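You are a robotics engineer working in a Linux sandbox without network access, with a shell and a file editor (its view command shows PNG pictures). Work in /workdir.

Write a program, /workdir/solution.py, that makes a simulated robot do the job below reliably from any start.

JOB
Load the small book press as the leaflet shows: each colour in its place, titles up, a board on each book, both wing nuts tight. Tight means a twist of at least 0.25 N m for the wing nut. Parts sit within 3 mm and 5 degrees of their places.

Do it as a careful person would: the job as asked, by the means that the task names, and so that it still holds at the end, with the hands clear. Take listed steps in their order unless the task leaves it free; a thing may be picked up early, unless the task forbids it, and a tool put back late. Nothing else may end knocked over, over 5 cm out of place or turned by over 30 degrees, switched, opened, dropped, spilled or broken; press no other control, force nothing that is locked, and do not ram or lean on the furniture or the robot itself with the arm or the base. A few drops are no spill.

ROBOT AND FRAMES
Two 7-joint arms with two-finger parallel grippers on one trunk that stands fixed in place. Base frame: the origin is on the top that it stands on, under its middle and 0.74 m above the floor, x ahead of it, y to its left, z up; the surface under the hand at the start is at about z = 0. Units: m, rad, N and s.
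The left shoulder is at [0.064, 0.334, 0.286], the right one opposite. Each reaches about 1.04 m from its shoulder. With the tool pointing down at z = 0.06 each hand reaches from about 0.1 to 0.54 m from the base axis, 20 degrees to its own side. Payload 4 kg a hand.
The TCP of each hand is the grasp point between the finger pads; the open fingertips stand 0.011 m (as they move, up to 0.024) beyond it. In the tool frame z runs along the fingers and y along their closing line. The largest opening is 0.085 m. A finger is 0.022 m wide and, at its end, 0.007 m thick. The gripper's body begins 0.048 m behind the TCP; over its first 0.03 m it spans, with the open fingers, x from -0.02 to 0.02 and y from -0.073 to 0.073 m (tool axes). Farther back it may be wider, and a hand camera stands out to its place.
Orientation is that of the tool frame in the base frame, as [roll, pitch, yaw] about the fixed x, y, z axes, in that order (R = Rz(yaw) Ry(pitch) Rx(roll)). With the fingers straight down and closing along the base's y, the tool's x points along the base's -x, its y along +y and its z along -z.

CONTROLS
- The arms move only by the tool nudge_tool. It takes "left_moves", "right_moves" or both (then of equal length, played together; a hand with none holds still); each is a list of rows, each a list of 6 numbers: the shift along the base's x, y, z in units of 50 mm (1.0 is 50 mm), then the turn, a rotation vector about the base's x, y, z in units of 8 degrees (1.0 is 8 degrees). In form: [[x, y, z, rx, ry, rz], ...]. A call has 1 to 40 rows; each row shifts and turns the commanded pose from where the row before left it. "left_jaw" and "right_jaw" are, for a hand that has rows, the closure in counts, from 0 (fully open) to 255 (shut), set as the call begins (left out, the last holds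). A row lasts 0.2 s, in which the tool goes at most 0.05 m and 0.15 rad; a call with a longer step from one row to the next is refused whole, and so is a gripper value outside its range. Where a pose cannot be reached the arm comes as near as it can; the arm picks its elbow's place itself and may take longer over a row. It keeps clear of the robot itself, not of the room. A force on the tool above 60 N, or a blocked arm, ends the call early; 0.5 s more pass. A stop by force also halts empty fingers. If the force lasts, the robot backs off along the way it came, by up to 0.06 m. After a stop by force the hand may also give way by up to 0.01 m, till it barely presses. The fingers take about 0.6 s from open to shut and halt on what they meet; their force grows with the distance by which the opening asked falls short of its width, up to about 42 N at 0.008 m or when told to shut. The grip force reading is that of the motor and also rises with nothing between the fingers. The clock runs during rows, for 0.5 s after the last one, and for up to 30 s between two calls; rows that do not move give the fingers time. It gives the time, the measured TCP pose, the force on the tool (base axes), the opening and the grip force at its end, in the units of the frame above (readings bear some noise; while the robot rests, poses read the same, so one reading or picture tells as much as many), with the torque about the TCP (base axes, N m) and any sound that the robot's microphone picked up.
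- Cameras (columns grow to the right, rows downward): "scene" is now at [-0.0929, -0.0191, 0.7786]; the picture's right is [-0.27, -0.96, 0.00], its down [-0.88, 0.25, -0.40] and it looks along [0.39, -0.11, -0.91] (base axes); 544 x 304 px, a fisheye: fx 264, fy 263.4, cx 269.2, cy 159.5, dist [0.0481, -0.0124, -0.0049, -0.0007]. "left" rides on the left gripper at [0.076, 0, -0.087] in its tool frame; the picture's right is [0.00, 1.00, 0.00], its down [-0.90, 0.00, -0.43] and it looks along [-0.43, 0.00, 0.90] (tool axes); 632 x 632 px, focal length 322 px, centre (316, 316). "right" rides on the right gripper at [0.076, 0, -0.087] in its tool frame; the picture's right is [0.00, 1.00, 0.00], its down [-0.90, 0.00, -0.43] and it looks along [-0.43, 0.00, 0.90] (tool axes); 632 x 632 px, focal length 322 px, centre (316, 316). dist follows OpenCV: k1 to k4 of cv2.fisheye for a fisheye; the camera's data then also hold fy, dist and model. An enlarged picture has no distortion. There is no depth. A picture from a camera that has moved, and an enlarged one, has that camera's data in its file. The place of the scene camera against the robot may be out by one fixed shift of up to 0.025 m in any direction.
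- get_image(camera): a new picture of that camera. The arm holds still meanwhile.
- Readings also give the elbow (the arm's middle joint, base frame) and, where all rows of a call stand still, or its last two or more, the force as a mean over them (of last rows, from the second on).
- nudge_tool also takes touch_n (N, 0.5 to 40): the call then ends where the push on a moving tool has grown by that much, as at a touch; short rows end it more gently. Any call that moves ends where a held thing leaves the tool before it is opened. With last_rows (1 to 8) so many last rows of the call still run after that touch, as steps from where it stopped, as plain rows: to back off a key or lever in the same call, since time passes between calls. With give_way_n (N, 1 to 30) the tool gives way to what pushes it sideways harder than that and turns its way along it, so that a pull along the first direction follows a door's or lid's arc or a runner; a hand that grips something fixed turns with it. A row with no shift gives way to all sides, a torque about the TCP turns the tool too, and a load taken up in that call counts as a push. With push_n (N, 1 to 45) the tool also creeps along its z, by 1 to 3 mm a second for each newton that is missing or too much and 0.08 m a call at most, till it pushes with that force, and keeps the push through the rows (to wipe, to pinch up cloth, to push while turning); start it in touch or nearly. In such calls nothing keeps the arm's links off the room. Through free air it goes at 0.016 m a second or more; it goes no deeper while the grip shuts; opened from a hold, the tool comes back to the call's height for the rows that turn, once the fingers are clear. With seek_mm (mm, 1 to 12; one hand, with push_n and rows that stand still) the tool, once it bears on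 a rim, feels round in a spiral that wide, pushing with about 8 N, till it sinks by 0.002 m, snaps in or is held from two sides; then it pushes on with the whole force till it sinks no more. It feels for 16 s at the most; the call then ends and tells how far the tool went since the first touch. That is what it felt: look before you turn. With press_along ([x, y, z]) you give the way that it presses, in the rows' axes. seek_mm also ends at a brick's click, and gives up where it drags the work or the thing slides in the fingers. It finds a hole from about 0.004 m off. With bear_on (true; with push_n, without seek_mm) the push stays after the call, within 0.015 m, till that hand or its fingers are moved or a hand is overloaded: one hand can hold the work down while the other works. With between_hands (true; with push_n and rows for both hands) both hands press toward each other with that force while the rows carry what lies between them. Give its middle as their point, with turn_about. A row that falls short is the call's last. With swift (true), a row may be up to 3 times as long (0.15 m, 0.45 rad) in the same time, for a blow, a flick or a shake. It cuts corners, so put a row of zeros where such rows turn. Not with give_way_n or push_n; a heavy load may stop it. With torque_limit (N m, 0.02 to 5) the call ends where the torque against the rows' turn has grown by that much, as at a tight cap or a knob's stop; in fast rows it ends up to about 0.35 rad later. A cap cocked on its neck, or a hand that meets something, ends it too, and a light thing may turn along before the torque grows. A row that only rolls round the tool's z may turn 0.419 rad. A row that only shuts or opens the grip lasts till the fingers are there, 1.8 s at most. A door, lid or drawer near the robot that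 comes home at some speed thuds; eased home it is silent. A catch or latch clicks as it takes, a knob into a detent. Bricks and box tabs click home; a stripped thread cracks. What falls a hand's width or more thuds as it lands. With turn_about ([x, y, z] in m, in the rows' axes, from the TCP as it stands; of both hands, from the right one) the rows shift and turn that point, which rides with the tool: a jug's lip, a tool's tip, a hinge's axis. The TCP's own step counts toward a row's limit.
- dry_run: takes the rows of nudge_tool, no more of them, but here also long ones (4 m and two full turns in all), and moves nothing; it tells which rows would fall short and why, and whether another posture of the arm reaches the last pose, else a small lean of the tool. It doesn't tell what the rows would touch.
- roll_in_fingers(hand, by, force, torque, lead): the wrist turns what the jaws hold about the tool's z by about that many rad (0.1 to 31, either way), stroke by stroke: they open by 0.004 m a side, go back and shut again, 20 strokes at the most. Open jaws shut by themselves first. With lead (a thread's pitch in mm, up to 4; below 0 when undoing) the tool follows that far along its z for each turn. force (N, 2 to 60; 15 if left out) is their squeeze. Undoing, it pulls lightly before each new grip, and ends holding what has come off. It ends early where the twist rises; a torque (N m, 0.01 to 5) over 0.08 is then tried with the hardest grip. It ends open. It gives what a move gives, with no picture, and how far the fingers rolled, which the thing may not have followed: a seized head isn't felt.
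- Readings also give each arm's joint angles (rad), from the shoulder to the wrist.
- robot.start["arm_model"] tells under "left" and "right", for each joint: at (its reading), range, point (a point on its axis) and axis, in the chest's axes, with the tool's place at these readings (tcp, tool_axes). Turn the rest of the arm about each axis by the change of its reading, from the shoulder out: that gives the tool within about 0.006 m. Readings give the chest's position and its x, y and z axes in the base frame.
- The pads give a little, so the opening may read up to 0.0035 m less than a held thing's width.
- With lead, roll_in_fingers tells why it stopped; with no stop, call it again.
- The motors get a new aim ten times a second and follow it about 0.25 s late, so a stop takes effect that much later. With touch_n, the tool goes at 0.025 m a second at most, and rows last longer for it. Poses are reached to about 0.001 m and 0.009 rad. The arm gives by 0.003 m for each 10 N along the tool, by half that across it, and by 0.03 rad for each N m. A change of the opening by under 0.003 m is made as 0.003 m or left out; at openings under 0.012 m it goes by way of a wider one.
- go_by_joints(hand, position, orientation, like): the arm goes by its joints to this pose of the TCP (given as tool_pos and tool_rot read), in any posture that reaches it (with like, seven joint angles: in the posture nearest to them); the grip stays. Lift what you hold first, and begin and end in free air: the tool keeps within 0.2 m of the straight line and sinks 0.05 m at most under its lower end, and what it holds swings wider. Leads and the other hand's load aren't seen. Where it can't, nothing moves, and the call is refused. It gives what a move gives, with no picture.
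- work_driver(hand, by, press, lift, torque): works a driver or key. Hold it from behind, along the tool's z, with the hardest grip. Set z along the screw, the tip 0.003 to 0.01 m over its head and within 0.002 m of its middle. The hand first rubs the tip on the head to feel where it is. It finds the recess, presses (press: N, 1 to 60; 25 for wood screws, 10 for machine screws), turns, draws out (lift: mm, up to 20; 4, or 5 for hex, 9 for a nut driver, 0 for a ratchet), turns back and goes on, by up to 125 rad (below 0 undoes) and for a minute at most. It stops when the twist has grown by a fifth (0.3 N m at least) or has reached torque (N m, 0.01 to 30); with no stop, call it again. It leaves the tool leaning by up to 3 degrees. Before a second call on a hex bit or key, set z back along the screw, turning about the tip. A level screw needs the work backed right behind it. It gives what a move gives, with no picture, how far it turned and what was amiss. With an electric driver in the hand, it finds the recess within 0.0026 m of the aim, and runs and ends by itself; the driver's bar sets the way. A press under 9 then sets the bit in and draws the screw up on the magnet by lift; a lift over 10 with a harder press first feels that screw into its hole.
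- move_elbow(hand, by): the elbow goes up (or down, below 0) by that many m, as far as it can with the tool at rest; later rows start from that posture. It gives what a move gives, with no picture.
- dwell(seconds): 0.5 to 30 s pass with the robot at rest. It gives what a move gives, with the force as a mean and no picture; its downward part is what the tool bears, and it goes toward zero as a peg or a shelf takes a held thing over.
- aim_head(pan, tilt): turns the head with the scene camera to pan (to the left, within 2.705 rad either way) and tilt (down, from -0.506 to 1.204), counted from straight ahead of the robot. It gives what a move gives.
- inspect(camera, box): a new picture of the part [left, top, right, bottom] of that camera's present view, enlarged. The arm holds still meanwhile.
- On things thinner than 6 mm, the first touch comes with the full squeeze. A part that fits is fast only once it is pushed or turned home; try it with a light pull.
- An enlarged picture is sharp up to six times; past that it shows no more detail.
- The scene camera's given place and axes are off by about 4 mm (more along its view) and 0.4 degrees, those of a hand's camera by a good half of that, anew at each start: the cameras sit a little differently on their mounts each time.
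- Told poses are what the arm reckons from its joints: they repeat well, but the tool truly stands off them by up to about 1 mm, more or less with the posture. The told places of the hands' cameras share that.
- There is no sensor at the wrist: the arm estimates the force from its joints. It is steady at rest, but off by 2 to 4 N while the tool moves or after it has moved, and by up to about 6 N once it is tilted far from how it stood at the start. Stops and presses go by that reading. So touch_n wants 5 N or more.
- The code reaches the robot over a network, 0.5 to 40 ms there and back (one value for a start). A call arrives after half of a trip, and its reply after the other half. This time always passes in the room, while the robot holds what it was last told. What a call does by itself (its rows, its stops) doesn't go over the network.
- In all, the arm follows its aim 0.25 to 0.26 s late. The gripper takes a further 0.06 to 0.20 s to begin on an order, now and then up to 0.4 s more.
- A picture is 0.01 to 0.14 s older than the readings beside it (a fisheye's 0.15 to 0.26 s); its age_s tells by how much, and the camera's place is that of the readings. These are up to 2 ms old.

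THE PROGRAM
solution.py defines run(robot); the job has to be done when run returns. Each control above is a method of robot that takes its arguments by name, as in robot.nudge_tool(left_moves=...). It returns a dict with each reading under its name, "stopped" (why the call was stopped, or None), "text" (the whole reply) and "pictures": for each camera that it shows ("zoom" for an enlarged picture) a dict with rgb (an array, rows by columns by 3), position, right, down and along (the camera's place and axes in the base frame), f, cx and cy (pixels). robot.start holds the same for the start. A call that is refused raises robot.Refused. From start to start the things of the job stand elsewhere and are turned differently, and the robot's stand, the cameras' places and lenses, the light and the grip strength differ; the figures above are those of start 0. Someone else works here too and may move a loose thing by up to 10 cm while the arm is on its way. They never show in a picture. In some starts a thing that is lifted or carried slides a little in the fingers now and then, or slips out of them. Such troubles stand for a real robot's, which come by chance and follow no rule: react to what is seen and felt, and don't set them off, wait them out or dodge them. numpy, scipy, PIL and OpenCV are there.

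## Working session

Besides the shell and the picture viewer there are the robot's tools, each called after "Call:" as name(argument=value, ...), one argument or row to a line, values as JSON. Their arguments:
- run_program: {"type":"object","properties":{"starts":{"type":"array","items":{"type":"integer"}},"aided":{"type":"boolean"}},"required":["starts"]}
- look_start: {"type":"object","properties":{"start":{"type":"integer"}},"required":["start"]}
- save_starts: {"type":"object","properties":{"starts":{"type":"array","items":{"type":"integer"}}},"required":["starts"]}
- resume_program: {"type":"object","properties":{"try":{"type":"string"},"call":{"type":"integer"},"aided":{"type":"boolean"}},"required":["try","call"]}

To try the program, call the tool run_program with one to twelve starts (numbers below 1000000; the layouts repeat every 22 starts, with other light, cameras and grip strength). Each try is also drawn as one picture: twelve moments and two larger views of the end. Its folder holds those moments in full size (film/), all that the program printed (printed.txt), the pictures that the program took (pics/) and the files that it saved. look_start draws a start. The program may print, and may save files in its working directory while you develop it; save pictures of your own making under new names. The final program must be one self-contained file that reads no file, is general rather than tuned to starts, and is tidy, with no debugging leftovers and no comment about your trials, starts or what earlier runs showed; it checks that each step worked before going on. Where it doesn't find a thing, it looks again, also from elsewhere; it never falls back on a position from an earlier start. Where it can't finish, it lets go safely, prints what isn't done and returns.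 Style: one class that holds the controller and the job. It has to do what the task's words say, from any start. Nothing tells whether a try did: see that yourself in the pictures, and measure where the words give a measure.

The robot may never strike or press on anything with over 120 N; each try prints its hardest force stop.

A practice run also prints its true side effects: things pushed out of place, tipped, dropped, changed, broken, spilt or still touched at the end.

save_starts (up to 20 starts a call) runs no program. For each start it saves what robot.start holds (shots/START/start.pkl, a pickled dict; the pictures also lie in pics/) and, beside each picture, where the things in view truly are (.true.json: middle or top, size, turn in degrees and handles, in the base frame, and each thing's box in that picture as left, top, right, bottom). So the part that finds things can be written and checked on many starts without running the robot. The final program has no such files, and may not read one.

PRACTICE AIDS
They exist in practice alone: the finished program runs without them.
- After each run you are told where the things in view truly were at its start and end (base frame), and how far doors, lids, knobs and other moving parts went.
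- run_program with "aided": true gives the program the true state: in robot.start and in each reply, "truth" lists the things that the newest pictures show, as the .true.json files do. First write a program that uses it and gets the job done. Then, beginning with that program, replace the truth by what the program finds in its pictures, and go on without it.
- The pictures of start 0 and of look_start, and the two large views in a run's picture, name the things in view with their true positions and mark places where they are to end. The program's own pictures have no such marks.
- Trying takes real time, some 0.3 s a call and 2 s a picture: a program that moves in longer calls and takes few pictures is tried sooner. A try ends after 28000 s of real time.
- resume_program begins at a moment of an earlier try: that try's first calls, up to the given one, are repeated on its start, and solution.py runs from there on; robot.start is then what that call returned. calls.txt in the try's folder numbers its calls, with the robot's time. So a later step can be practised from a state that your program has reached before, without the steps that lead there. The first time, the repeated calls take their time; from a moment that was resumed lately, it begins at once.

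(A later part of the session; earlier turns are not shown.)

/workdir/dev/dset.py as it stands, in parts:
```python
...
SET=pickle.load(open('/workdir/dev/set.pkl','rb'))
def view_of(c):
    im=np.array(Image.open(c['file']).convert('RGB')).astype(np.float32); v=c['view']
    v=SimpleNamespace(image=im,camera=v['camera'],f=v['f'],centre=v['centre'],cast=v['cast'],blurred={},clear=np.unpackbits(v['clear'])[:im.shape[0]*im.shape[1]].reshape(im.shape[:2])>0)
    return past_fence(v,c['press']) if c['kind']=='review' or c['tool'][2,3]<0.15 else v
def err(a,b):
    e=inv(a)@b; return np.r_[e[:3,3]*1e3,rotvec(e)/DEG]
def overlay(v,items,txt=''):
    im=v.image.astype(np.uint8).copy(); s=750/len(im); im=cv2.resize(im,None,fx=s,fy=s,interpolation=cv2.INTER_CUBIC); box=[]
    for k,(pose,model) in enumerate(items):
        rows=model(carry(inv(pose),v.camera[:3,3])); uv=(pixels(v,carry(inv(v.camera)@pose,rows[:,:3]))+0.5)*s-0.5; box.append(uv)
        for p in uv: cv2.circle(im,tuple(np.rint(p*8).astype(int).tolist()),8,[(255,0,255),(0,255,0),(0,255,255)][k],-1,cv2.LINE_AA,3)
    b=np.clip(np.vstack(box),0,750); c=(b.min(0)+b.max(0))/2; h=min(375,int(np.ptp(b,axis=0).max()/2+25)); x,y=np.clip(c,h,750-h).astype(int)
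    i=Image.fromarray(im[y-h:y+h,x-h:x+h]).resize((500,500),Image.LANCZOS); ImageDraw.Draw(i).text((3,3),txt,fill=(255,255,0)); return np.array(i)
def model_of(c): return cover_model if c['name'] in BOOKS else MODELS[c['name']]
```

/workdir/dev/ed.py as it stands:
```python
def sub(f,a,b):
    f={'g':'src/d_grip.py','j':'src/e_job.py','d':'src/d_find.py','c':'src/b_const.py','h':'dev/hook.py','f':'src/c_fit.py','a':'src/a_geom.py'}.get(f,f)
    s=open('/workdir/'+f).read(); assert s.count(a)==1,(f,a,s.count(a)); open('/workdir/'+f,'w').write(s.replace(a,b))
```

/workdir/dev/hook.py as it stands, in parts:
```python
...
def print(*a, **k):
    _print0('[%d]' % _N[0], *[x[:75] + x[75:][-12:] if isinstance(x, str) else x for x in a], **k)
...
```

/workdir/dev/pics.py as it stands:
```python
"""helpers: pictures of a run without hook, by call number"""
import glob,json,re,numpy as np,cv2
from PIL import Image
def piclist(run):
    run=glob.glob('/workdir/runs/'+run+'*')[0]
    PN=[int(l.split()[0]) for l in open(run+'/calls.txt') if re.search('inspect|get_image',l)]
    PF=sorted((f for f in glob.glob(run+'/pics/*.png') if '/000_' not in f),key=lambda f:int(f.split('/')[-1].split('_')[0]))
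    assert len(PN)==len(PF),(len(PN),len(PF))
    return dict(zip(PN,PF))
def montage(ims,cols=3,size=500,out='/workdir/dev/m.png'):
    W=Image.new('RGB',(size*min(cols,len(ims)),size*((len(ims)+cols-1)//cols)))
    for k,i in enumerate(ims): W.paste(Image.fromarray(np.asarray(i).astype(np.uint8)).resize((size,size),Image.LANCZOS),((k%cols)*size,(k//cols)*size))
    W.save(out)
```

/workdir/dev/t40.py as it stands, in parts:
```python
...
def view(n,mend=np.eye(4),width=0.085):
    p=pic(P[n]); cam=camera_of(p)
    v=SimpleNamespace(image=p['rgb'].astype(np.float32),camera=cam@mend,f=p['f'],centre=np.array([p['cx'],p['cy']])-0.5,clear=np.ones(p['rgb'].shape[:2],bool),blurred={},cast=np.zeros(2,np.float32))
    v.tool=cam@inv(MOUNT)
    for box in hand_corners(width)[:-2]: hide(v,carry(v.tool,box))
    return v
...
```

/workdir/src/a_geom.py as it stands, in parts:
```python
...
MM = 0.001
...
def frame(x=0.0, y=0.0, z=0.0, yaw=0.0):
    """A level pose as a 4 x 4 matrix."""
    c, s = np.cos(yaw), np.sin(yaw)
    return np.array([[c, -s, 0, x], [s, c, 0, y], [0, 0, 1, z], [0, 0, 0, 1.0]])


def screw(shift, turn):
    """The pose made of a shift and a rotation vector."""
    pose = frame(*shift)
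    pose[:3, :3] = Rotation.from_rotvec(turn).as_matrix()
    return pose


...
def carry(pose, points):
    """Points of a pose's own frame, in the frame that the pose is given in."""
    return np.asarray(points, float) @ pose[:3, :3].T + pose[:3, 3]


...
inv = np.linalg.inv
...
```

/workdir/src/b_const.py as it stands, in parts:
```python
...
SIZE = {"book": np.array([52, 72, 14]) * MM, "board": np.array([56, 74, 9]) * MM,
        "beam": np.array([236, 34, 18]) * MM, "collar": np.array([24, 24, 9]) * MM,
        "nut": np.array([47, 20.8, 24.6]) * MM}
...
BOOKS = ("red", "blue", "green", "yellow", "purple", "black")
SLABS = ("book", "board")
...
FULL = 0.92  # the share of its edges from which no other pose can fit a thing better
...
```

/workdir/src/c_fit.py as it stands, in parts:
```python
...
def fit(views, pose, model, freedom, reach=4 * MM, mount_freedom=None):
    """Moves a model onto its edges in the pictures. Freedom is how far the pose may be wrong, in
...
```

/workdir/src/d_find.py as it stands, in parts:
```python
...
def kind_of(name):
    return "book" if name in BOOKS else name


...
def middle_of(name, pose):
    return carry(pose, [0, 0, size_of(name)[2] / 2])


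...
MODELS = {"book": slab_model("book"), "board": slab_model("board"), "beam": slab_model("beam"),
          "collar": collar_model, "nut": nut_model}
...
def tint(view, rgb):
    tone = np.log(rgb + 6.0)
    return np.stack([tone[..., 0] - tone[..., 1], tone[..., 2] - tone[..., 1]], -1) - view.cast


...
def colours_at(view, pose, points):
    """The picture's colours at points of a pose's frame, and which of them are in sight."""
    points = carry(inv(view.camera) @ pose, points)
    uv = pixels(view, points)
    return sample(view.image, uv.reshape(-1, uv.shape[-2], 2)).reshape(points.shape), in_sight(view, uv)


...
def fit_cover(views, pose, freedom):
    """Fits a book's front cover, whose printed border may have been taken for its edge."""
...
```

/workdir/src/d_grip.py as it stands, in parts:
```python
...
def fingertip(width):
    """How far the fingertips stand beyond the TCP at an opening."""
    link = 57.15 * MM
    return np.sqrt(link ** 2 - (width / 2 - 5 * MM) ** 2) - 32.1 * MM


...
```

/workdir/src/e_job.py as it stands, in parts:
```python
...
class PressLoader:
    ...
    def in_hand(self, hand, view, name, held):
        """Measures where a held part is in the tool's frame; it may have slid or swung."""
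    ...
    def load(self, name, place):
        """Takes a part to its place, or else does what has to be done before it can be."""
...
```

View /workdir/dev/m.png

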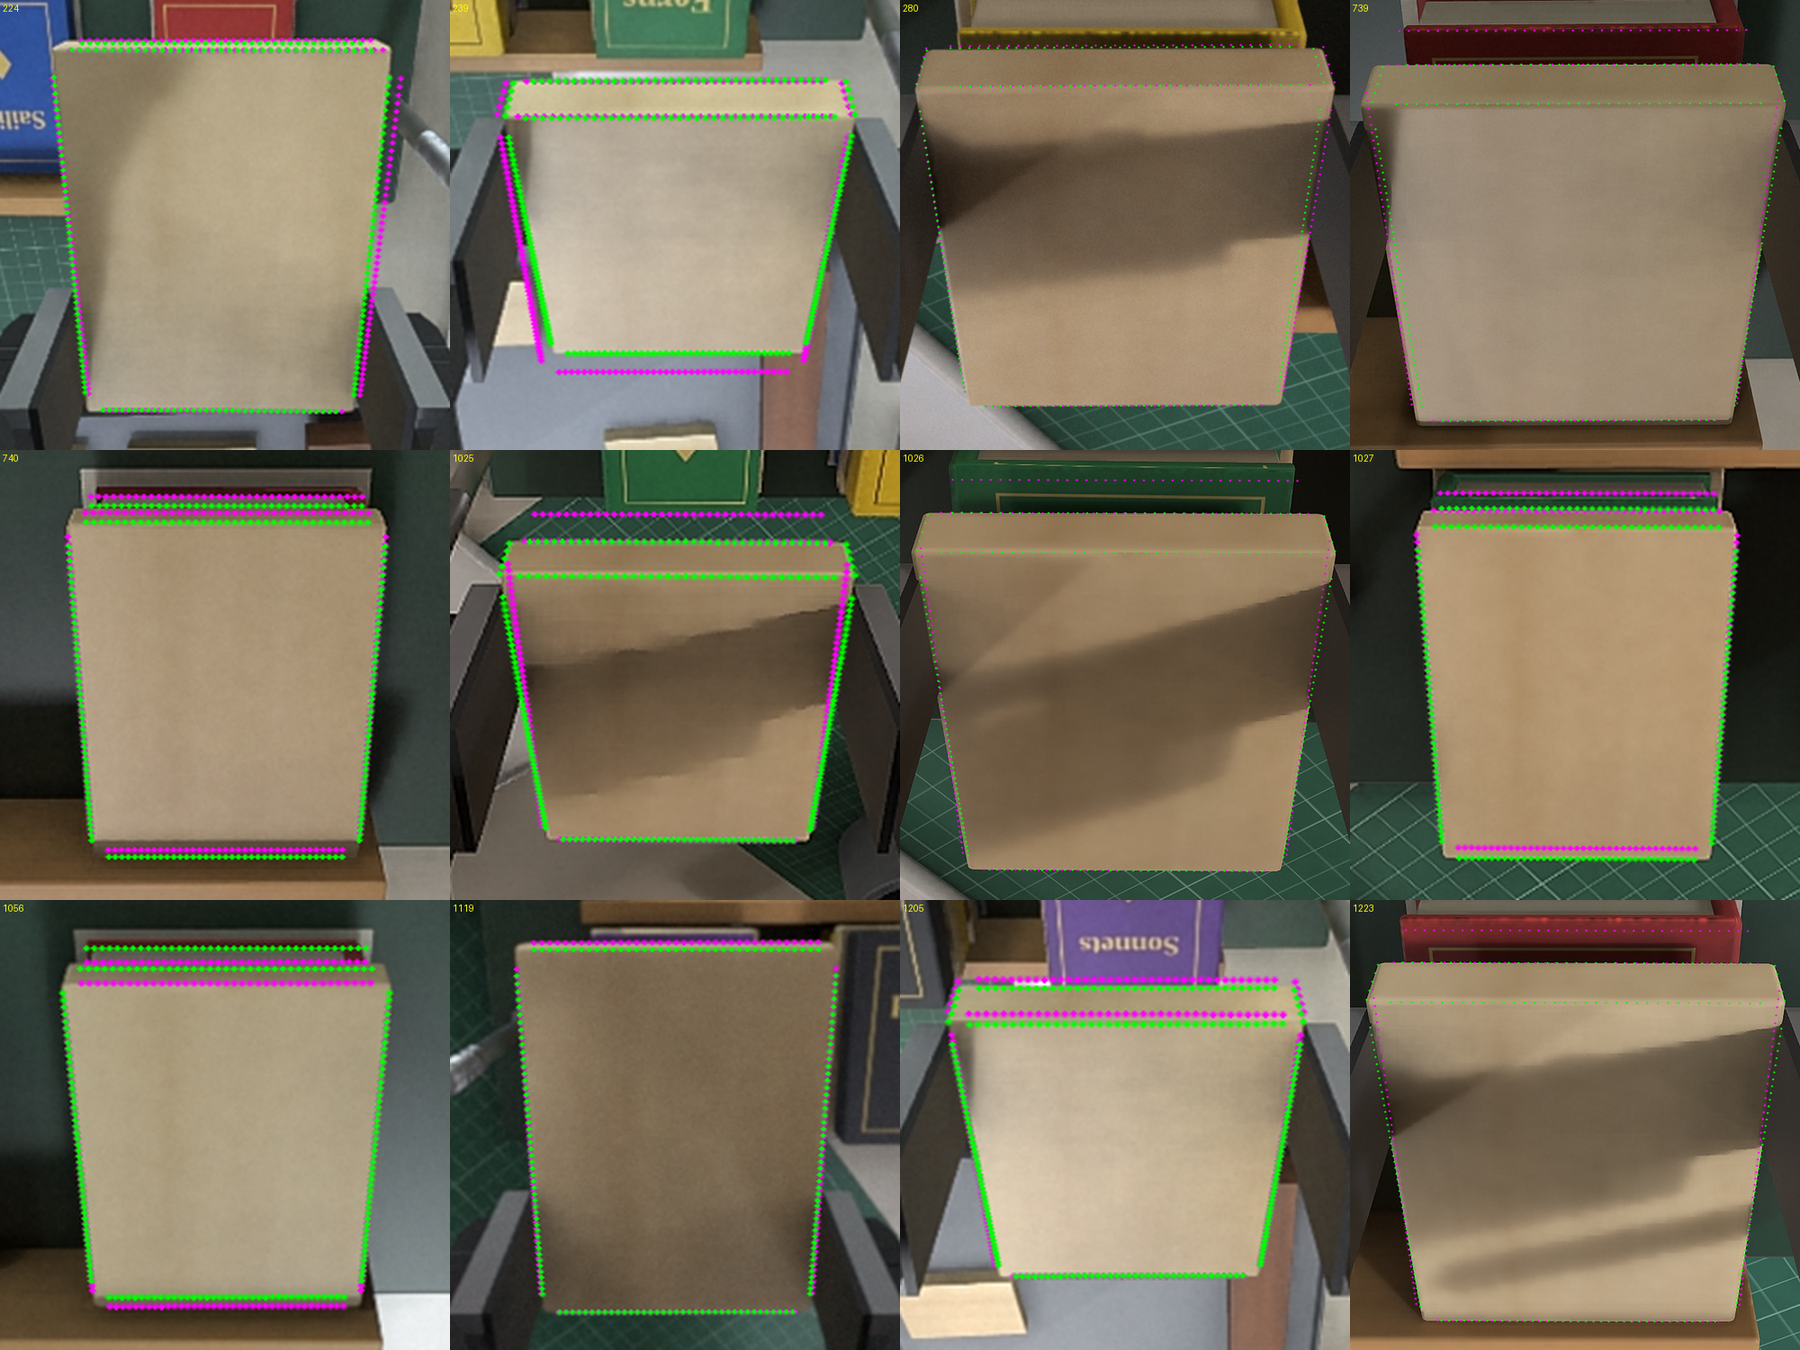

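```bash
cd /workdir && cat > dev/t47.py <<'E'
exec(open('/workdir/dev/dset.py').read())
R=pickle.load(open('dev/ex_board.pkl','rb'))
def s0(q): return np.mean(q['ok']*q['weight'])-1.5*np.mean(np.clip((q['d']-0.1)/0.1,0,1))
def st(view,pose,insets,soft):
    size=SIZE['board']; middle=np.array([0,0,size[2]/2])
    edges=MODELS['board'](carry(inv(pose),view.camera[:3,3]))[:,:3]-middle
    points=np.vstack([np.clip(edges,k*MM-size/2,size/2-k*MM)+middle for k in insets])
    rgb,seen=colours_at(soft,pose,points); t=tint(view,rgb[seen])
    return np.linalg.norm(t-np.median(t,0),axis=1)
for i,sols in R.items():
    c=SET[i]; v=view_of(c); soft=SimpleNamespace(**{**vars(v),'image':cv2.GaussianBlur(v.image,(0,0),0.8)})
    for q in sols:
        q['raw']=st(v,q['pose'],(1,2),v); q['soft']=st(v,q['pose'],(1,2),soft); q['raw3']=st(v,q['pose'],(0.7,1.4,2.1),v); q['raw1']=st(v,q['pose'],(0.8,),v)
pickle.dump(R,open('dev/ex_board.pkl','wb'))
E
python dev/t47.py; cat > dev/t48.py <<'E'
exec(open('/workdir/dev/dset.py').read())
np.set_printoptions(precision=2)
R=pickle.load(open('dev/ex_board.pkl','rb'))
def s0(q): return np.mean(q['ok']*q['weight'])-1.5*np.mean(np.clip((q['d']-0.1)/0.1,0,1))
T={i:(s[0] if i in(280,1056,1119) else max(s,key=s0))['pose'] for i,s in R.items()}
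for base,key,thr,k in product(('sup','str'),('raw','soft','raw3','raw1'),(0.06,0.1),(1.5,3)):
    def sc(q): return (np.mean(q['ok']*q['weight']) if base=='str' else np.mean(q['ok']*(q['weight']>0)))-k*np.mean(np.clip((q[key]-thr)/0.1,0,1))
    M=[];TS=[]
    for i,s in R.items():
        if SET[i]['kind']!='hand': continue
        d=np.array([np.hypot(*err(T[i],q['pose'])[:2]) for q in s]); v=np.array([sc(q) for q in s])
        if (d>1.8).any(): M.append(v[d<1.0].max()-v[d>1.8].max())
        TS.append(v[d<1].max())
    M=np.array(M); print(base,key,thr,k,'margins',np.percentile(M,[0,2,5,10,25,50]),(M<0).sum(),'true',np.percentile(TS,[0,5,25,50]))
E
python dev/t48.py
```

```text
sup raw 0.06 1.5 margins [-0.06 -0.03  0.01  0.03  0.08  0.15] 5 true [0.5  0.69 0.8  0.88]
sup raw 0.06 3 margins [-0.23 -0.16 -0.09 -0.    0.06  0.15] 12 true [0.06 0.51 0.74 0.84]
sup raw 0.1 1.5 margins [-0.02  0.    0.02  0.05  0.11  0.17] 2 true [0.76 0.8  0.9  0.93]
sup raw 0.1 3 margins [-0.02  0.    0.02  0.05  0.12  0.18] 2 true [0.63 0.79 0.89 0.92]
sup soft 0.06 1.5 margins [-0.06 -0.03  0.    0.03  0.09  0.15] 5 true [0.51 0.69 0.81 0.89]
sup soft 0.06 3 margins [-0.22 -0.14 -0.07 -0.01  0.06  0.15] 13 true [0.07 0.52 0.75 0.84]
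sup soft 0.1 1.5 margins [-0.02  0.    0.02  0.05  0.11  0.17] 2 true [0.76 0.8  0.9  0.93]
sup soft 0.1 3 margins [-0.02  0.    0.02  0.05  0.11  0.18] 2 true [0.64 0.8  0.89 0.92]
sup raw3 0.06 1.5 margins [-0.06 -0.03 -0.    0.04  0.08  0.15] 6 true [0.51 0.69 0.81 0.88]
sup raw3 0.06 3 margins [-0.22 -0.15 -0.07 -0.02  0.06  0.15] 12 true [0.07 0.51 0.72 0.83]
sup raw3 0.1 1.5 margins [-0.02  0.    0.01  0.05  0.11  0.18] 2 true [0.75 0.8  0.89 0.93]
sup raw3 0.1 3 margins [-0.02  0.    0.01  0.05  0.12  0.19] 2 true [0.64 0.8  0.89 0.92]
sup raw1 0.06 1.5 margins [-0.1  -0.05 -0.    0.04  0.09  0.16] 6 true [0.47 0.68 0.81 0.88]
sup raw1 0.06 3 margins [-0.25 -0.19 -0.1  -0.02  0.05  0.14] 15 true [0.   0.5  0.73 0.83]
sup raw1 0.1 1.5 margins [-0.01  0.    0.01  0.05  0.11  0.18] 2 true [0.75 0.8  0.9  0.93]
sup raw1 0.1 3 margins [-0.01  0.    0.01  0.05  0.11  0.18] 2 true [0.6  0.79 0.89 0.92]
str raw 0.06 1.5 margins [-0.06 -0.01  0.02  0.04  0.09  0.17] 3 true [0.5  0.69 0.79 0.85]
str raw 0.06 3 margins [-0.23 -0.15 -0.08  0.    0.08  0.17] 10 true [0.06 0.5  0.71 0.82]
str raw 0.1 1.5 margins [-0.02  0.02  0.02  0.07  0.12  0.18] 1 true [0.73 0.79 0.86 0.9 ]
str raw 0.1 3 margins [-0.02  0.01  0.02  0.07  0.13  0.2 ] 1 true [0.6  0.78 0.85 0.9 ]
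str soft 0.06 1.5 margins [-0.06 -0.01  0.02  0.04  0.1   0.17] 3 true [0.51 0.69 0.79 0.85]
str soft 0.06 3 margins [-0.23 -0.13 -0.07  0.    0.08  0.17] 11 true [0.07 0.51 0.72 0.82]
str soft 0.1 1.5 margins [-0.01  0.02  0.02  0.07  0.12  0.18] 1 true [0.73 0.79 0.86 0.9 ]
str soft 0.1 3 margins [-0.01  0.02  0.02  0.07  0.13  0.2 ] 1 true [0.63 0.78 0.85 0.9 ]
str raw3 0.06 1.5 margins [-0.06 -0.02  0.02  0.05  0.09  0.18] 4 true [0.51 0.69 0.78 0.85]
str raw3 0.06 3 margins [-0.22 -0.13 -0.06  0.01  0.08  0.17] 10 true [0.07 0.5  0.71 0.81]
str raw3 0.1 1.5 margins [-0.01  0.01  0.02  0.07  0.12  0.19] 1 true [0.73 0.79 0.85 0.9 ]
str raw3 0.1 3 margins [-0.02  0.    0.02  0.06  0.13  0.21] 1 true [0.64 0.78 0.85 0.9 ]
str raw1 0.06 1.5 margins [-0.1  -0.03  0.01  0.04  0.09  0.17] 5 true [0.47 0.67 0.78 0.85]
str raw1 0.06 3 margins [-0.21 -0.14 -0.1  -0.01  0.07  0.16] 14 true [0.   0.49 0.7  0.81]
str raw1 0.1 1.5 margins [-0.01  0.01  0.02  0.04  0.12  0.19] 1 true [0.73 0.79 0.85 0.9 ]
str raw1 0.1 3 margins [-0.    0.    0.02  0.06  0.13  0.2 ] 1 true [0.6  0.78 0.85 0.9 ]
```

```bash
cd /workdir && python - <<'E'
import sys; sys.path.insert(0,'dev')
from ed import sub
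sub('d','''def fit_cover(views, pose, freedom):
    """Fits a book's front cover, whose printed border may have been taken for its edge."""
    fits = []
    for x, y in product((0, 4.5, -4.5), (0, 3, -3, 6, -6, 9, -9)):
        fits.append(fit(views, pose @ frame(x * MM, y * MM), cover_model, freedom, 2 * MM))
        if fits[-1].support > FULL:
            break
    return max(fits, key=lambda each: each.support)
''','''def overshoot(view, pose):
    """The share of a board's rim that has another colour than the rest, so that it is no part of it."""
    half, middle = SIZE["board"] / 2, middle_of("board", np.eye(4))
    edges = MODELS["board"](carry(inv(pose), view.camera[:3, 3]))[:, :3] - middle
    rgb, seen = colours_at(view, pose, np.vstack([np.clip(edges, inset - half, half - inset) + middle for inset in (1 * MM, 2 * MM)]))
    tints = tint(view, rgb[seen])
    return np.mean(np.clip(np.linalg.norm(tints - np.median(tints, 0), axis=1) / 0.1 - 1, 0, 1)) if seen.any() else 1.0


def best_fit(views, name, starts, freedom, reach, lead=0.0):
    """Fits a part from one start after another, since an edge beside the right one can catch a fit.
    The first start's fit stands unless another one beats it by lead."""
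    fits = []
    for start in starts:
        found = fit(views, start, cover_model if name in BOOKS else MODELS[name], freedom, reach)
        if name == "board":
            found.support -= 1.5 * np.mean([overshoot(view, found.pose) for view in views])
        if found.support > FULL:
            return found
        fits.append(found)
    return max(fits, key=lambda each: each.support + lead * (each is fits[0]))


def shifts_of(pose):
    """A pose, and those that lie a few millimetres beside it."""
    return [pose @ frame(x * MM, y * MM) for x, y in product((0, 4.5, -4.5), (0, 3, -3, 6, -6, 9, -9))]


def slips_of(held, width):
    """A held part's pose in the tool's frame, and those that it may have slid or swung to, the nearest first."""
    pivot = frame(z=fingertip(width) - 3 * MM)
    steps = sorted(product((0, -1, 1), (0, 1), range(-7, 8)), key=np.linalg.norm)
    return [pivot @ screw([3 * MM * x, 0, 3 * MM * z], [0, 0.04 * swing, 0]) @ inv(pivot) @ held for x, z, swing in steps]
''')
sub('d','part = fit_cover(views, pose, freedom)','part = best_fit(views, name, shifts_of(pose), freedom, 2 * MM)')
sub('j','''        model = cover_model if name in BOOKS else MODELS[name]
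        found = fit([view], tool @ held, model, freedom, 3 * MM)
        if found.support < FULL:
            pivot = frame(z=fingertip(self.width(hand)) - 3 * MM)
            slips = [pivot @ screw([0, 0, slide], [0, swing, 0]) @ inv(pivot)
                     for slide, swing in product((0, 4 * MM), (0, -0.12, 0.12, -0.25, 0.25))]
            starts = [slip @ held for slip in slips] + [held @ frame(y=y * MM) for y in (-5, 5) if name in BOOKS]
            other = max((fit([view], tool @ start, model, freedom) for start in starts), key=lambda each: each.support)
            found = other if other.support > min(found.support + 0.15, FULL) else found
''','''        found = best_fit([view], name, [tool @ slip for slip in slips_of(held, self.width(hand))], freedom, 3 * MM,
                         lead=0.07 if kind_of(name) in SLABS else 0.15)
''')
E
cat > dev/t49.py <<'E'
exec(open('/workdir/dev/dset.py').read())
class Fake(PressLoader):
    def __init__(s,c): s.c=c
    def tool(s,h): return s.c['tool']
    def width(s,h): return s.c['width']
part=int(sys.argv[1]); OUT={}
for i in [i for i,c in enumerate(SET) if c['kind']=='hand'][part::2]:
    c=SET[i]; v=view_of(c); t=time.time()
    try: p=c['tool']@Fake(c).in_hand('',v,c['name'],inv(c['tool'])@c['start'])
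    except Failed as e: print(i,e); continue
    v=view_of(c); s=best_fit([v],c['name'],[p],[1e-6]*6,0.7*MM).support
    OUT[i]=(p,s,time.time()-t)
pickle.dump(OUT,open('/workdir/dev/nw%d.pkl'%part,'wb'))
E
(OMP_NUM_THREADS=1 python dev/t49.py 0 & OMP_NUM_THREADS=1 python dev/t49.py 1; wait); cat > dev/t50.py <<'E'
exec(open('/workdir/dev/dset.py').read())
NW={**pickle.load(open('dev/nw0.pkl','rb')),**pickle.load(open('dev/nw1.pkl','rb'))}
ims=[]
for i in sorted(NW):
    c=SET[i]; p,s,t=NW[i]; e=err(c['chosen'],p)
    if np.hypot(*e[:2])>(0.8 if kind_of(c['name']) in SLABS else 0.4) or np.abs(e[3:5]).max()>1.5:
        print(i,c['run'],c['n'],c['name'],'%.2f -> %.2f'%(c['support'],s),e,'new from start',err(c['start'],p))
        ims.append(overlay(view_of(c),[(c['chosen'],model_of(c)),(p,model_of(c))],str(i)))
for k in range(0,len(ims),12): montage(ims[k:k+12],4,450,'/workdir/dev/m%d.png'%(k//12+1))
for k in SIZE:
    a=np.array([NW[i][1:] for i in NW if kind_of(SET[i]['name'])==k]); print(k,'sup %.2f %.2f %.2f'%tuple(np.percentile(a[:,0],[0,5,50])),'t %.1f %.1f'%(a[:,1].mean(),a[:,1].max()))
E
python dev/t50.py
```

```text
16 021_start1 202 yellow 0.75 -> 1.00 [-0.3  1.2 -1.1  2.8  0.1 -0.6] new from start [-0.1  0.4 -2.8  4.4 -0.1 -0.2]
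54 021_start4 55 red 0.70 -> 1.00 [ 0.3 -2.1 -1.5 -4.6 -0.1 -0.4] new from start [ 0.1 -0.6 -2.3 -3.7  0.1  0.1]
87 021_start4 301 board 0.80 -> 0.93 [ 0.3  0.9 -1.1  1.   0.1  0.1] new from start [-0.2  1.  -1.2  0.7  0.   0.4]
135 021_start7 429 nut 0.91 -> 0.97 [-0.1  0.  -0.2  0.1  1.8 -0.1] new from start [-0.6 -0.1  0.3  0.   1.8  0.6]
172 022_start10 293 beam 0.86 -> 0.94 [-3.5  0.2 -1.2  0.   1.1  0.2] new from start [-3.7  0.5 -0.8  0.   0.8  0.1]
175 022_start10 401 nut 0.89 -> 0.86 [-0.   0.1 -0.3 -0.   1.9 -0.4] new from start [-1.6 -0.2  0.3 -0.   1.7 -0.9]
224 022_start5 118 board 0.86 -> 0.86 [ 0.9  1.1 -2.5  2.6  0.  -0.1] new from start [ 0.5  0.  -2.4  2.1 -0.   0.1]
225 022_start5 121 board 0.83 -> 0.99 [ 0.9  0.6 -2.2  3.3 -0.  -0.1] new from start [ 0.8  0.5 -2.1  3.7 -0.2  0. ]
230 022_start5 159 green 0.85 -> 0.94 [ 0.1  1.3 -0.4  2.2 -0.1  0.4] new from start [ 0.   0.6 -1.6  1.9  0.   0.2]
231 022_start5 162 green 0.79 -> 0.99 [ 0.1  2.  -0.   2.7 -0.3  0.6] new from start [-0.1  1.4 -0.2  2.3 -0.   0.3]
239 022_start5 250 board 0.72 -> 1.00 [-1.1  0.9 -3.1 -2.8  0.1  0.3] new from start [-0.2  0.2 -3.7 -5.1  0.1 -0.1]
268 022_start6 113 board 0.79 -> 0.90 [ 0.   1.2 -0.   1.4 -0.   0.4] new from start [ 0.   1.6 -0.6  1.1  0.1 -0. ]
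295 022_start6 300 board 0.72 -> 0.88 [-0.3  1.4 -1.2  0.6  0.   0. ] new from start [ 0.1  1.6 -1.6  0.7  0.1  0.4]
359 024_start11 158 green 0.70 -> 0.93 [-0.2 -1.4 -1.1 -3.1  0.2  0.6] new from start [-0.8 -0.2 -1.9 -4.1  0.1 -0.1]
360 024_start11 161 green 0.80 -> 0.99 [-0.1 -2.2 -0.4 -3.3  0.3  0.7] new from start [ 0.1 -1.5 -1.1 -2.9  0.3  0.7]
458 024_start13 471 nut 0.90 -> 0.94 [-0.1 -0.  -0.2 -0.   1.8 -0.1] new from start [-1.4 -0.1  0.1 -0.   1.9  0.2]
528 025_start11 307 black 0.88 -> 0.91 [-1.   0.3 -1.  -0.1  0.7  0. ] new from start [-1.1  0.2 -0.8 -0.   0.7  0. ]
585 025_start15 83 blue 0.82 -> 1.00 [-0.1  1.8 -0.3 -2.  -0.1  0.3] new from start [ 0.1  1.3 -1.9  4.  -0.   0.2]
682 030_start16 515 yellow 1.00 -> 0.93 [ 0.  -1.2  0.1 -1.6 -0.1  0.1] new from start [ 0.5 -1.  -0.6  0.2  0.1  0.1]
738 031_start19 94 board 0.97 -> 0.94 [-0.2  2.3  1.3 -5.5  0.  -0.1] new from start [-0.9  2.2 -0.   0.4  0.1  0.1]
739 031_start19 97 board 0.90 -> 0.76 [-0.7  5.  -1.4 -3.8 -0.1 -0.1] new from start [-0.6  3.5 -0.8 -5.4 -0.  -0.3]
817 031_start21 73 blue 0.78 -> 0.95 [-0.  -6.4 -0.1  0.8  0.   0. ] new from start [ 0.  -5.8  0.2 -0.1 -0.  -0.1]
818 031_start21 76 blue 0.78 -> 1.00 [ 0.  -5.8 -0.   0.9  0.   0. ] new from start [ 0.2 -6.3 -0.2  0.8  0.1  0. ]
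985 033_start18 445 nut 0.91 -> 0.92 [ 0.  -0.  -0.5  0.   2.1  0. ] new from start [-0.8  0.   0.9  0.   1.9  0.4]
1025 038_start45 174 board 0.93 -> 1.00 [-0.   1.8  1.9 -5.9  0.   0.1] new from start [ 0.3  0.1  0.1 -0.7  0.1 -0.1]
1026 038_start45 177 board 0.69 -> 0.94 [-0.2  3.4  0.1 -4.7 -0.   0. ] new from start [-0.1  2.8  0.6 -5.  -0.   0.1]
1128 038_start47 398 nut 0.78 -> 0.97 [ 2.2 -0.3 -3.6  0.4  7.4 -0.4] new from start [ 2.   0.  -3.   0.2  7.3  1.5]
1187 038_start49 172 green 0.85 -> 0.99 [ 0.   1.1 -0.1  1.5 -0.1 -0.1] new from start [ 0.6  0.  -1.5  3.2 -0.   0.1]
1205 038_start49 299 board 0.82 -> 0.91 [-0.1  1.4 -0.2 -1.2  0.   0.2] new from start [-0.9  1.7 -1.8 -3.1 -0.   0. ]
1222 038_start50 100 board 0.98 -> 1.00 [ 0.   2.1  1.5 -5.7 -0.1  0.2] new from start [-0.1  0.2  0.3 -0.3 -0.  -0.1]
1223 038_start50 103 board 0.65 -> 0.81 [-0.   2.8  0.8 -5.1 -0.  -0. ] new from start [ 0.1  2.3  0.7 -5.5 -0.1  0.2]
book sup 0.73 0.93 0.99 t 0.1 1.9
board sup 0.76 0.83 0.98 t 0.3 2.2
beam sup 0.86 0.87 0.90 t 1.1 1.7
collar sup 0.63 1.00 1.00 t 0.1 1.3
nut sup 0.66 0.77 0.91 t 1.0 2.3
```

```bash
cd /workdir && python - <<'E'
exec(open('/workdir/dev/dset.py').read())
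NW={**pickle.load(open('dev/nw0.pkl','rb')),**pickle.load(open('dev/nw1.pkl','rb'))}
montage([overlay(view_of(SET[i]),[(SET[i]['chosen'],model_of(SET[i])),(NW[i][0],model_of(SET[i]))],str(i)) for i in (172,1128,682,738,1222,175)],3,600)
E
```

```text
(no output)
```

View /workdir/dev/m.png

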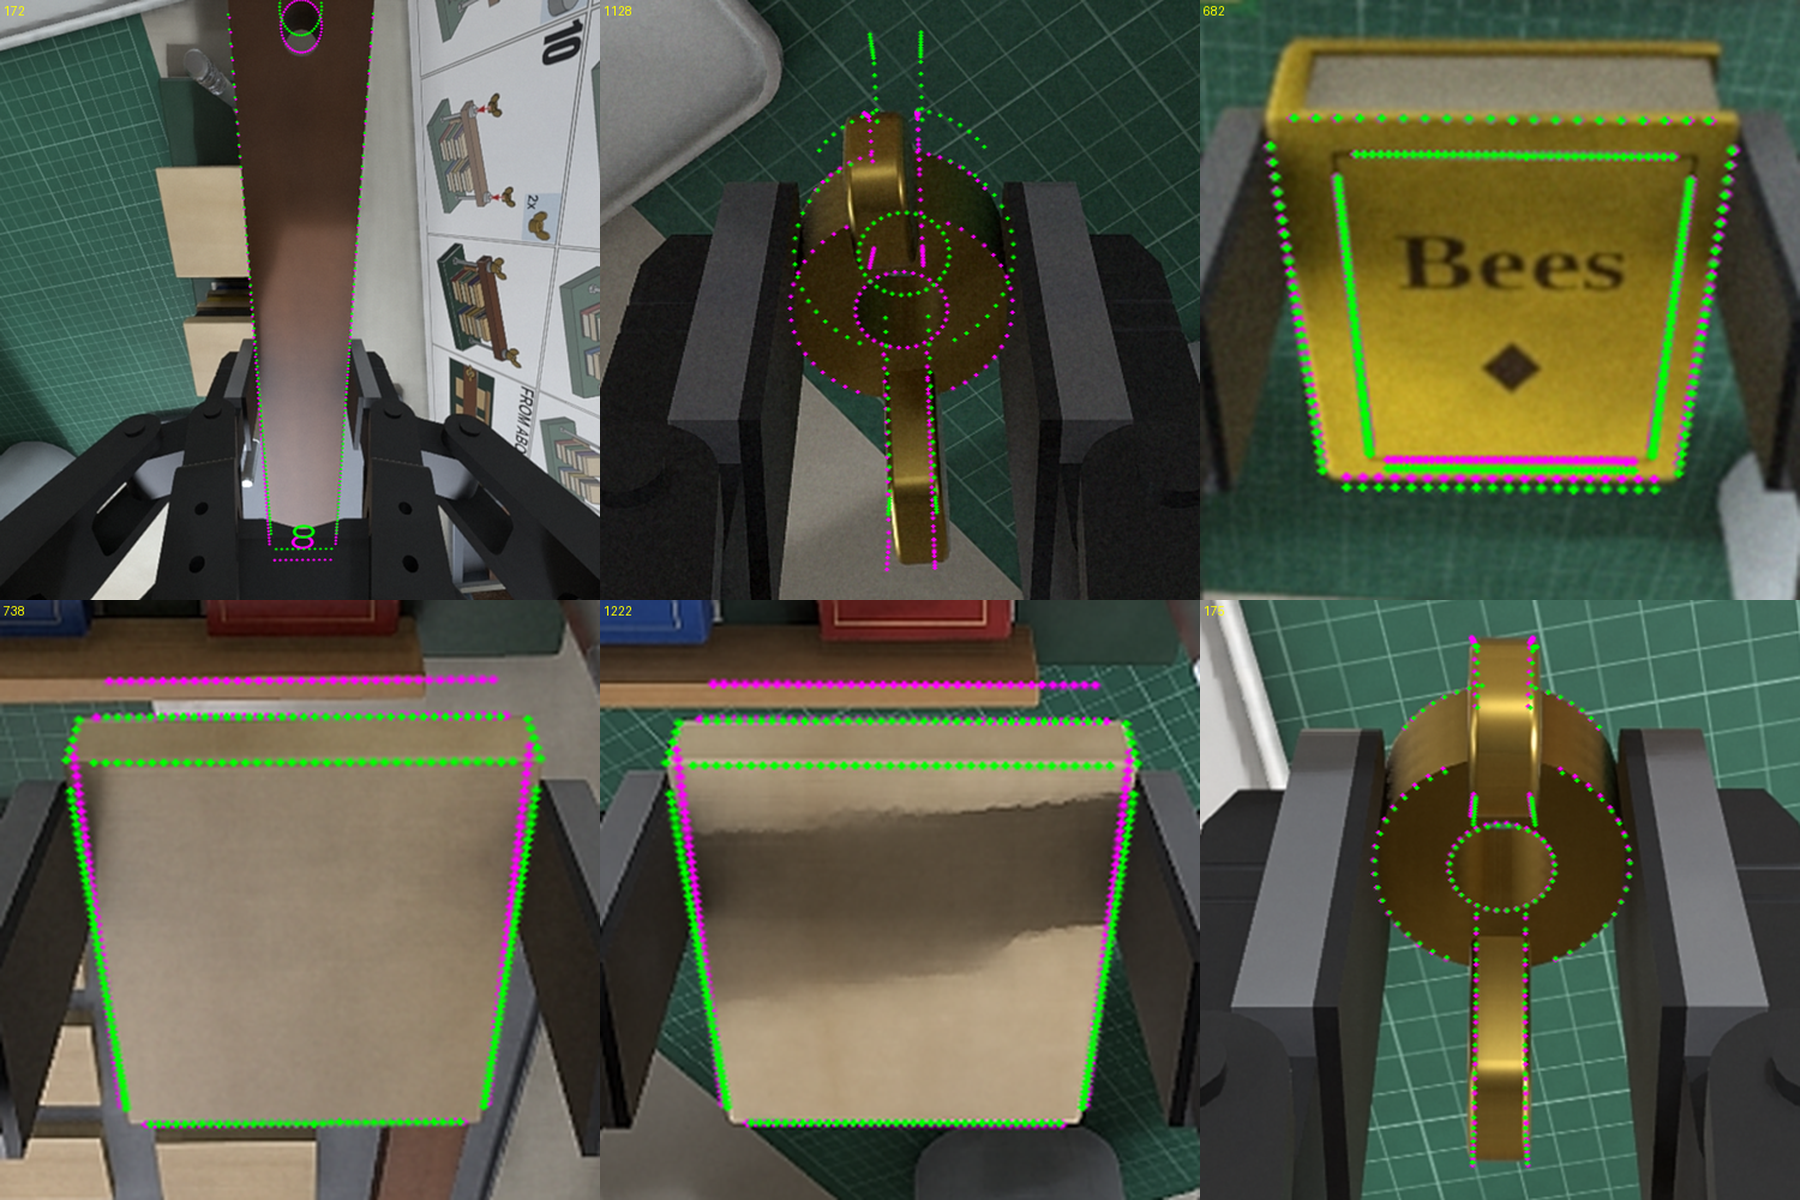

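```bash
cd /workdir && python - <<'E'
import sys; sys.path.insert(0,'dev')
from ed import sub
sub('f','''    support = 0.0
    reaches''','''    reaches''')
sub('f','return SimpleNamespace(pose=pose, support=0.0, mend=mend, doubt=spread[:6])','return SimpleNamespace(pose=pose, mend=mend, support=0.0, strength=0.0)')
sub('f','''        support = np.mean((weight > 0) * (np.abs(miss) < 2.5 * grain))
    return SimpleNamespace(pose=pose, support=support, mend=mend,
                           doubt=np.sqrt(np.diag(inv(stiffness)))[:6])''','''    met = weight * (np.abs(miss) < 2.5 * grain)
    return SimpleNamespace(pose=pose, mend=mend, support=np.mean(met > 0), strength=np.mean(met))''')
sub('h','doubt=r.doubt, ','')
E
grep -n "doubt" src/*.py dev/hook.py; cat > dev/t51.py <<'E'
exec(open('/workdir/dev/dset.py').read())
part=int(sys.argv[1]); OUT={}
for i in [i for i,c in enumerate(SET) if c['kind']=='hand'][part::2]:
    c=SET[i]; v=view_of(c); name=c['name']; tool=c['tool']; held=inv(tool)@c['start']; closing=np.abs(held[1,:2])
    freedom=np.r_[0.005-0.002*closing,0.002,0.012+0.04*closing,{"nut":0.1,"collar":1e-6}.get(name,0.03)]
    L=[]
    for k,s in enumerate(slips_of(held,c['width'])):
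        f=fit([v],tool@s,model_of(c),freedom,3*MM); o=overshoot(v,f.pose) if name=='board' else 0
        L.append((f.pose,f.support,f.strength,o))
        if k==0 and f.strength-1.5*o>0.97: break
    OUT[i]=L
pickle.dump(OUT,open('/workdir/dev/al%d.pkl'%part,'wb'))
E
(OMP_NUM_THREADS=1 python dev/t51.py 0 & OMP_NUM_THREADS=1 python dev/t51.py 1; wait); echo done
```

```text
done
```

```bash
cd /workdir && cat > dev/t52.py <<'E'
exec(open('/workdir/dev/dset.py').read())
AL={**pickle.load(open('dev/al0.pkl','rb')),**pickle.load(open('dev/al1.pkl','rb'))}
for k in SIZE:
    a=np.array([AL[i][0][2]-1.5*AL[i][0][3] for i in AL if kind_of(SET[i]['name'])==k]); print(k,'first',np.round(100*np.percentile(a,[0,5,25,50,75])))
for i in sorted(AL):
    c=SET[i]; L=AL[i]; sc=[x[2]-1.5*x[3] for x in L]; b=int(np.argmax(sc)); e=err(L[0][0],L[b][0])
    lim=1.0 if kind_of(c['name']) in SLABS else 0.5
    if np.hypot(*e[:2])>lim:
        rivals=[s for s,x in zip(sc,L) if np.hypot(*err(L[b][0],x[0])[:2])>lim*1.3]
        print(i,c['name'],'first %.2f best %.2f (k=%d, sup %.2f) rival %.2f'%(sc[0],sc[b],b,L[b][1],max(rivals,default=0)),e)
E
python dev/t52.py
```

```text
book first [ 51.  84.  95.  99. 100.]
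board first [14. 72. 87. 95. 99.]
beam first [85. 85. 89. 90. 91.]
collar first [ 58.  96.  98.  99. 100.]
nut first [65. 78. 86. 89. 92.]
16 yellow first 0.61 best 1.00 (k=15, sup 1.00) rival 0.82 [-0.3  1.6 -1.5  3.9  0.1 -0.8]
51 board first 0.89 best 0.98 (k=1, sup 1.00) rival 0.96 [-0.1 -1.   0.2  1.   0.1  0.3]
54 red first 0.72 best 1.00 (k=2, sup 1.00) rival 0.79 [ 0.2 -1.8 -0.8 -3.3 -0.2 -0.3]
56 blue first 0.62 best 0.99 (k=25, sup 1.00) rival 0.85 [ 0.3  1.4 -1.   3.1 -0.1  0.7]
89 beam first 0.90 best 0.90 (k=12, sup 0.90) rival 0.90 [-3.2  0.  -0.1 -0.   0.1 -0. ]
90 beam first 0.85 best 0.91 (k=2, sup 0.91) rival 0.85 [-0.9  0.  -0.1 -0.   0.1  0. ]
172 beam first 0.85 best 0.90 (k=5, sup 0.92) rival 0.89 [-4.1  0.  -0.  -0.   0.   0. ]
224 board first 0.76 best 0.86 (k=3, sup 0.87) rival 0.76 [ 0.9  1.1 -2.5  2.6  0.  -0.1]
225 board first 0.68 best 0.98 (k=6, sup 1.00) rival 0.79 [ 0.9  0.6 -2.2  3.4 -0.  -0.1]
228 board first 0.93 best 0.99 (k=1, sup 0.99) rival 0.96 [ 0.3 -1.   0.9 -0.4  0.   0.1]
231 green first 0.77 best 0.99 (k=2, sup 0.99) rival 0.78 [ 0.   2.  -0.   2.7 -0.3  0.6]
239 board first 0.31 best 1.00 (k=21, sup 1.00) rival 0.82 [-1.1  0.9 -3.1 -2.9  0.2  0.3]
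240 board first 0.38 best 0.96 (k=25, sup 1.00) rival 0.68 [-0.9  0.5 -2.4 -2.2  0.2  0.3]
268 board first 0.79 best 0.97 (k=1, sup 0.98) rival 0.81 [ 0.   1.2 -0.   1.4 -0.   0.4]
280 board first 0.78 best 0.81 (k=14, sup 0.82) rival 0.79 [ 0.5  2.4 -2.   1.   0.1  0.2]
295 board first 0.70 best 0.91 (k=10, sup 0.92) rival 0.72 [-0.3  1.4 -1.2  0.6  0.   0. ]
312 board first 0.21 best 0.90 (k=31, sup 0.93) rival 0.81 [-0.4 -1.2 -2.3 -5.7 -0.2 -0.2]
359 green first 0.60 best 0.93 (k=19, sup 0.93) rival 0.88 [-0.3 -1.6 -1.2 -3.5  0.2  0.6]
360 green first 0.76 best 0.99 (k=19, sup 0.99) rival 0.77 [-0.1 -2.4 -0.1 -3.2  0.4  0.7]
416 nut first 0.84 best 0.85 (k=3, sup 0.85) rival 0.84 [ 1.   0.  -1.6  0.  -0.1 -0. ]
484 purple first 0.63 best 0.94 (k=7, sup 0.94) rival 0.73 [ 0.3  1.2 -1.1  2.9 -0.3  0.7]
568 black first 0.51 best 1.00 (k=21, sup 1.00) rival 0.89 [-0.3  1.2 -1.4  3.4  0.  -0.7]
577 beam first 0.92 best 0.93 (k=5, sup 0.94) rival 0.92 [-3.2  0.  -0.  -0.  -0.1 -0. ]
585 blue first 0.53 best 1.00 (k=2, sup 1.00) rival 0.84 [ 0.4  1.7 -0.9  3.  -0.2  1. ]
610 black first 0.55 best 0.92 (k=29, sup 0.92) rival 0.81 [-1.   1.3 -4.2  0.2 -2.9 -0.1]
615 board first 0.15 best 0.98 (k=15, sup 0.98) rival 0.69 [-1.1  0.9 -3.  -2.9  0.1  0. ]
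621 nut first 0.87 best 0.95 (k=8, sup 0.97) rival 0.92 [ 0.9 -0.  -0.8 -0.  -1.2  0.1]
629 blue first 0.59 best 0.97 (k=7, sup 0.97) rival 0.90 [ 0.4  1.3 -1.4  3.5 -0.2  0.8]
662 beam first 0.86 best 0.89 (k=11, sup 0.89) rival 0.86 [-1.   0.   0.  -0.  -0.1 -0. ]
682 yellow first 0.88 best 0.98 (k=19, sup 1.00) rival 0.87 [-0.   1.2 -0.   1.7  0.1 -0.1]
739 board first 0.62 best 0.73 (k=35, sup 0.76) rival 0.62 [-0.7  5.  -1.5 -3.8 -0.1 -0.1]
817 blue first 0.63 best 0.95 (k=4, sup 0.95) rival 0.74 [-0.  -5.6  0.  -0.   0.  -0. ]
818 blue first 0.81 best 1.00 (k=4, sup 1.00) rival 0.81 [-0.  -5.2  0.   0.   0.  -0. ]
876 board first 0.17 best 0.98 (k=33, sup 1.00) rival 0.73 [ 1.1  1.1 -3.5 -3.2  0.1 -0.4]
977 collar first 0.58 best 0.65 (k=12, sup 0.68) rival 0.60 [ 0.4 -0.3  0.5 -1.2 -2.  -0. ]
984 nut first 0.75 best 0.77 (k=8, sup 0.79) rival 0.77 [ 1.2 -0.  -0.5  0.  -2.3 -0.1]
991 collar first 0.96 best 0.96 (k=3, sup 1.00) rival 0.96 [-1.4  0.1 -1.7  0.   1.  -0. ]
1026 board first 0.42 best 0.89 (k=23, sup 0.95) rival 0.58 [-0.2  3.4  0.1 -4.7 -0.   0. ]
1084 beam first 0.89 best 0.89 (k=5, sup 0.90) rival 0.89 [-4.7 -0.   0.1  0.  -0.1  0. ]
1104 yellow first 0.63 best 0.97 (k=2, sup 0.97) rival 0.82 [ 0.3  1.1 -1.   2.8 -0.3  0.7]
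1177 blue first 0.56 best 0.96 (k=31, sup 0.97) rival 0.81 [ 0.6  1.6 -1.9  4.4 -0.1  1.2]
1193 board first 0.87 best 0.95 (k=2, sup 0.98) rival 0.77 [-0.   1.1 -0.2 -0.8  0.1  0.3]
1202 black first 0.66 best 1.00 (k=27, sup 1.00) rival 0.87 [-0.1  2.  -0.8  3.7  0.1 -0.5]
1205 board first 0.70 best 0.93 (k=23, sup 0.95) rival 0.71 [-0.1  1.4 -0.2 -1.2  0.   0.2]
1223 board first 0.39 best 0.80 (k=35, sup 0.81) rival 0.53 [-0.   2.8  0.8 -5.1 -0.  -0. ]
1226 board first 0.80 best 0.81 (k=10, sup 0.82) rival 0.81 [-0.8  3.2 -2.7  1.4 -0.1 -0.4]
1272 yellow first 0.85 best 1.00 (k=2, sup 1.00) rival 0.84 [ 0.1  1.1 -0.2  1.7 -0.1  0.3]
1284 black first 0.70 best 1.00 (k=2, sup 1.00) rival 0.84 [ 0.1  1.2 -0.5  2.3 -0.1  0.5]
```

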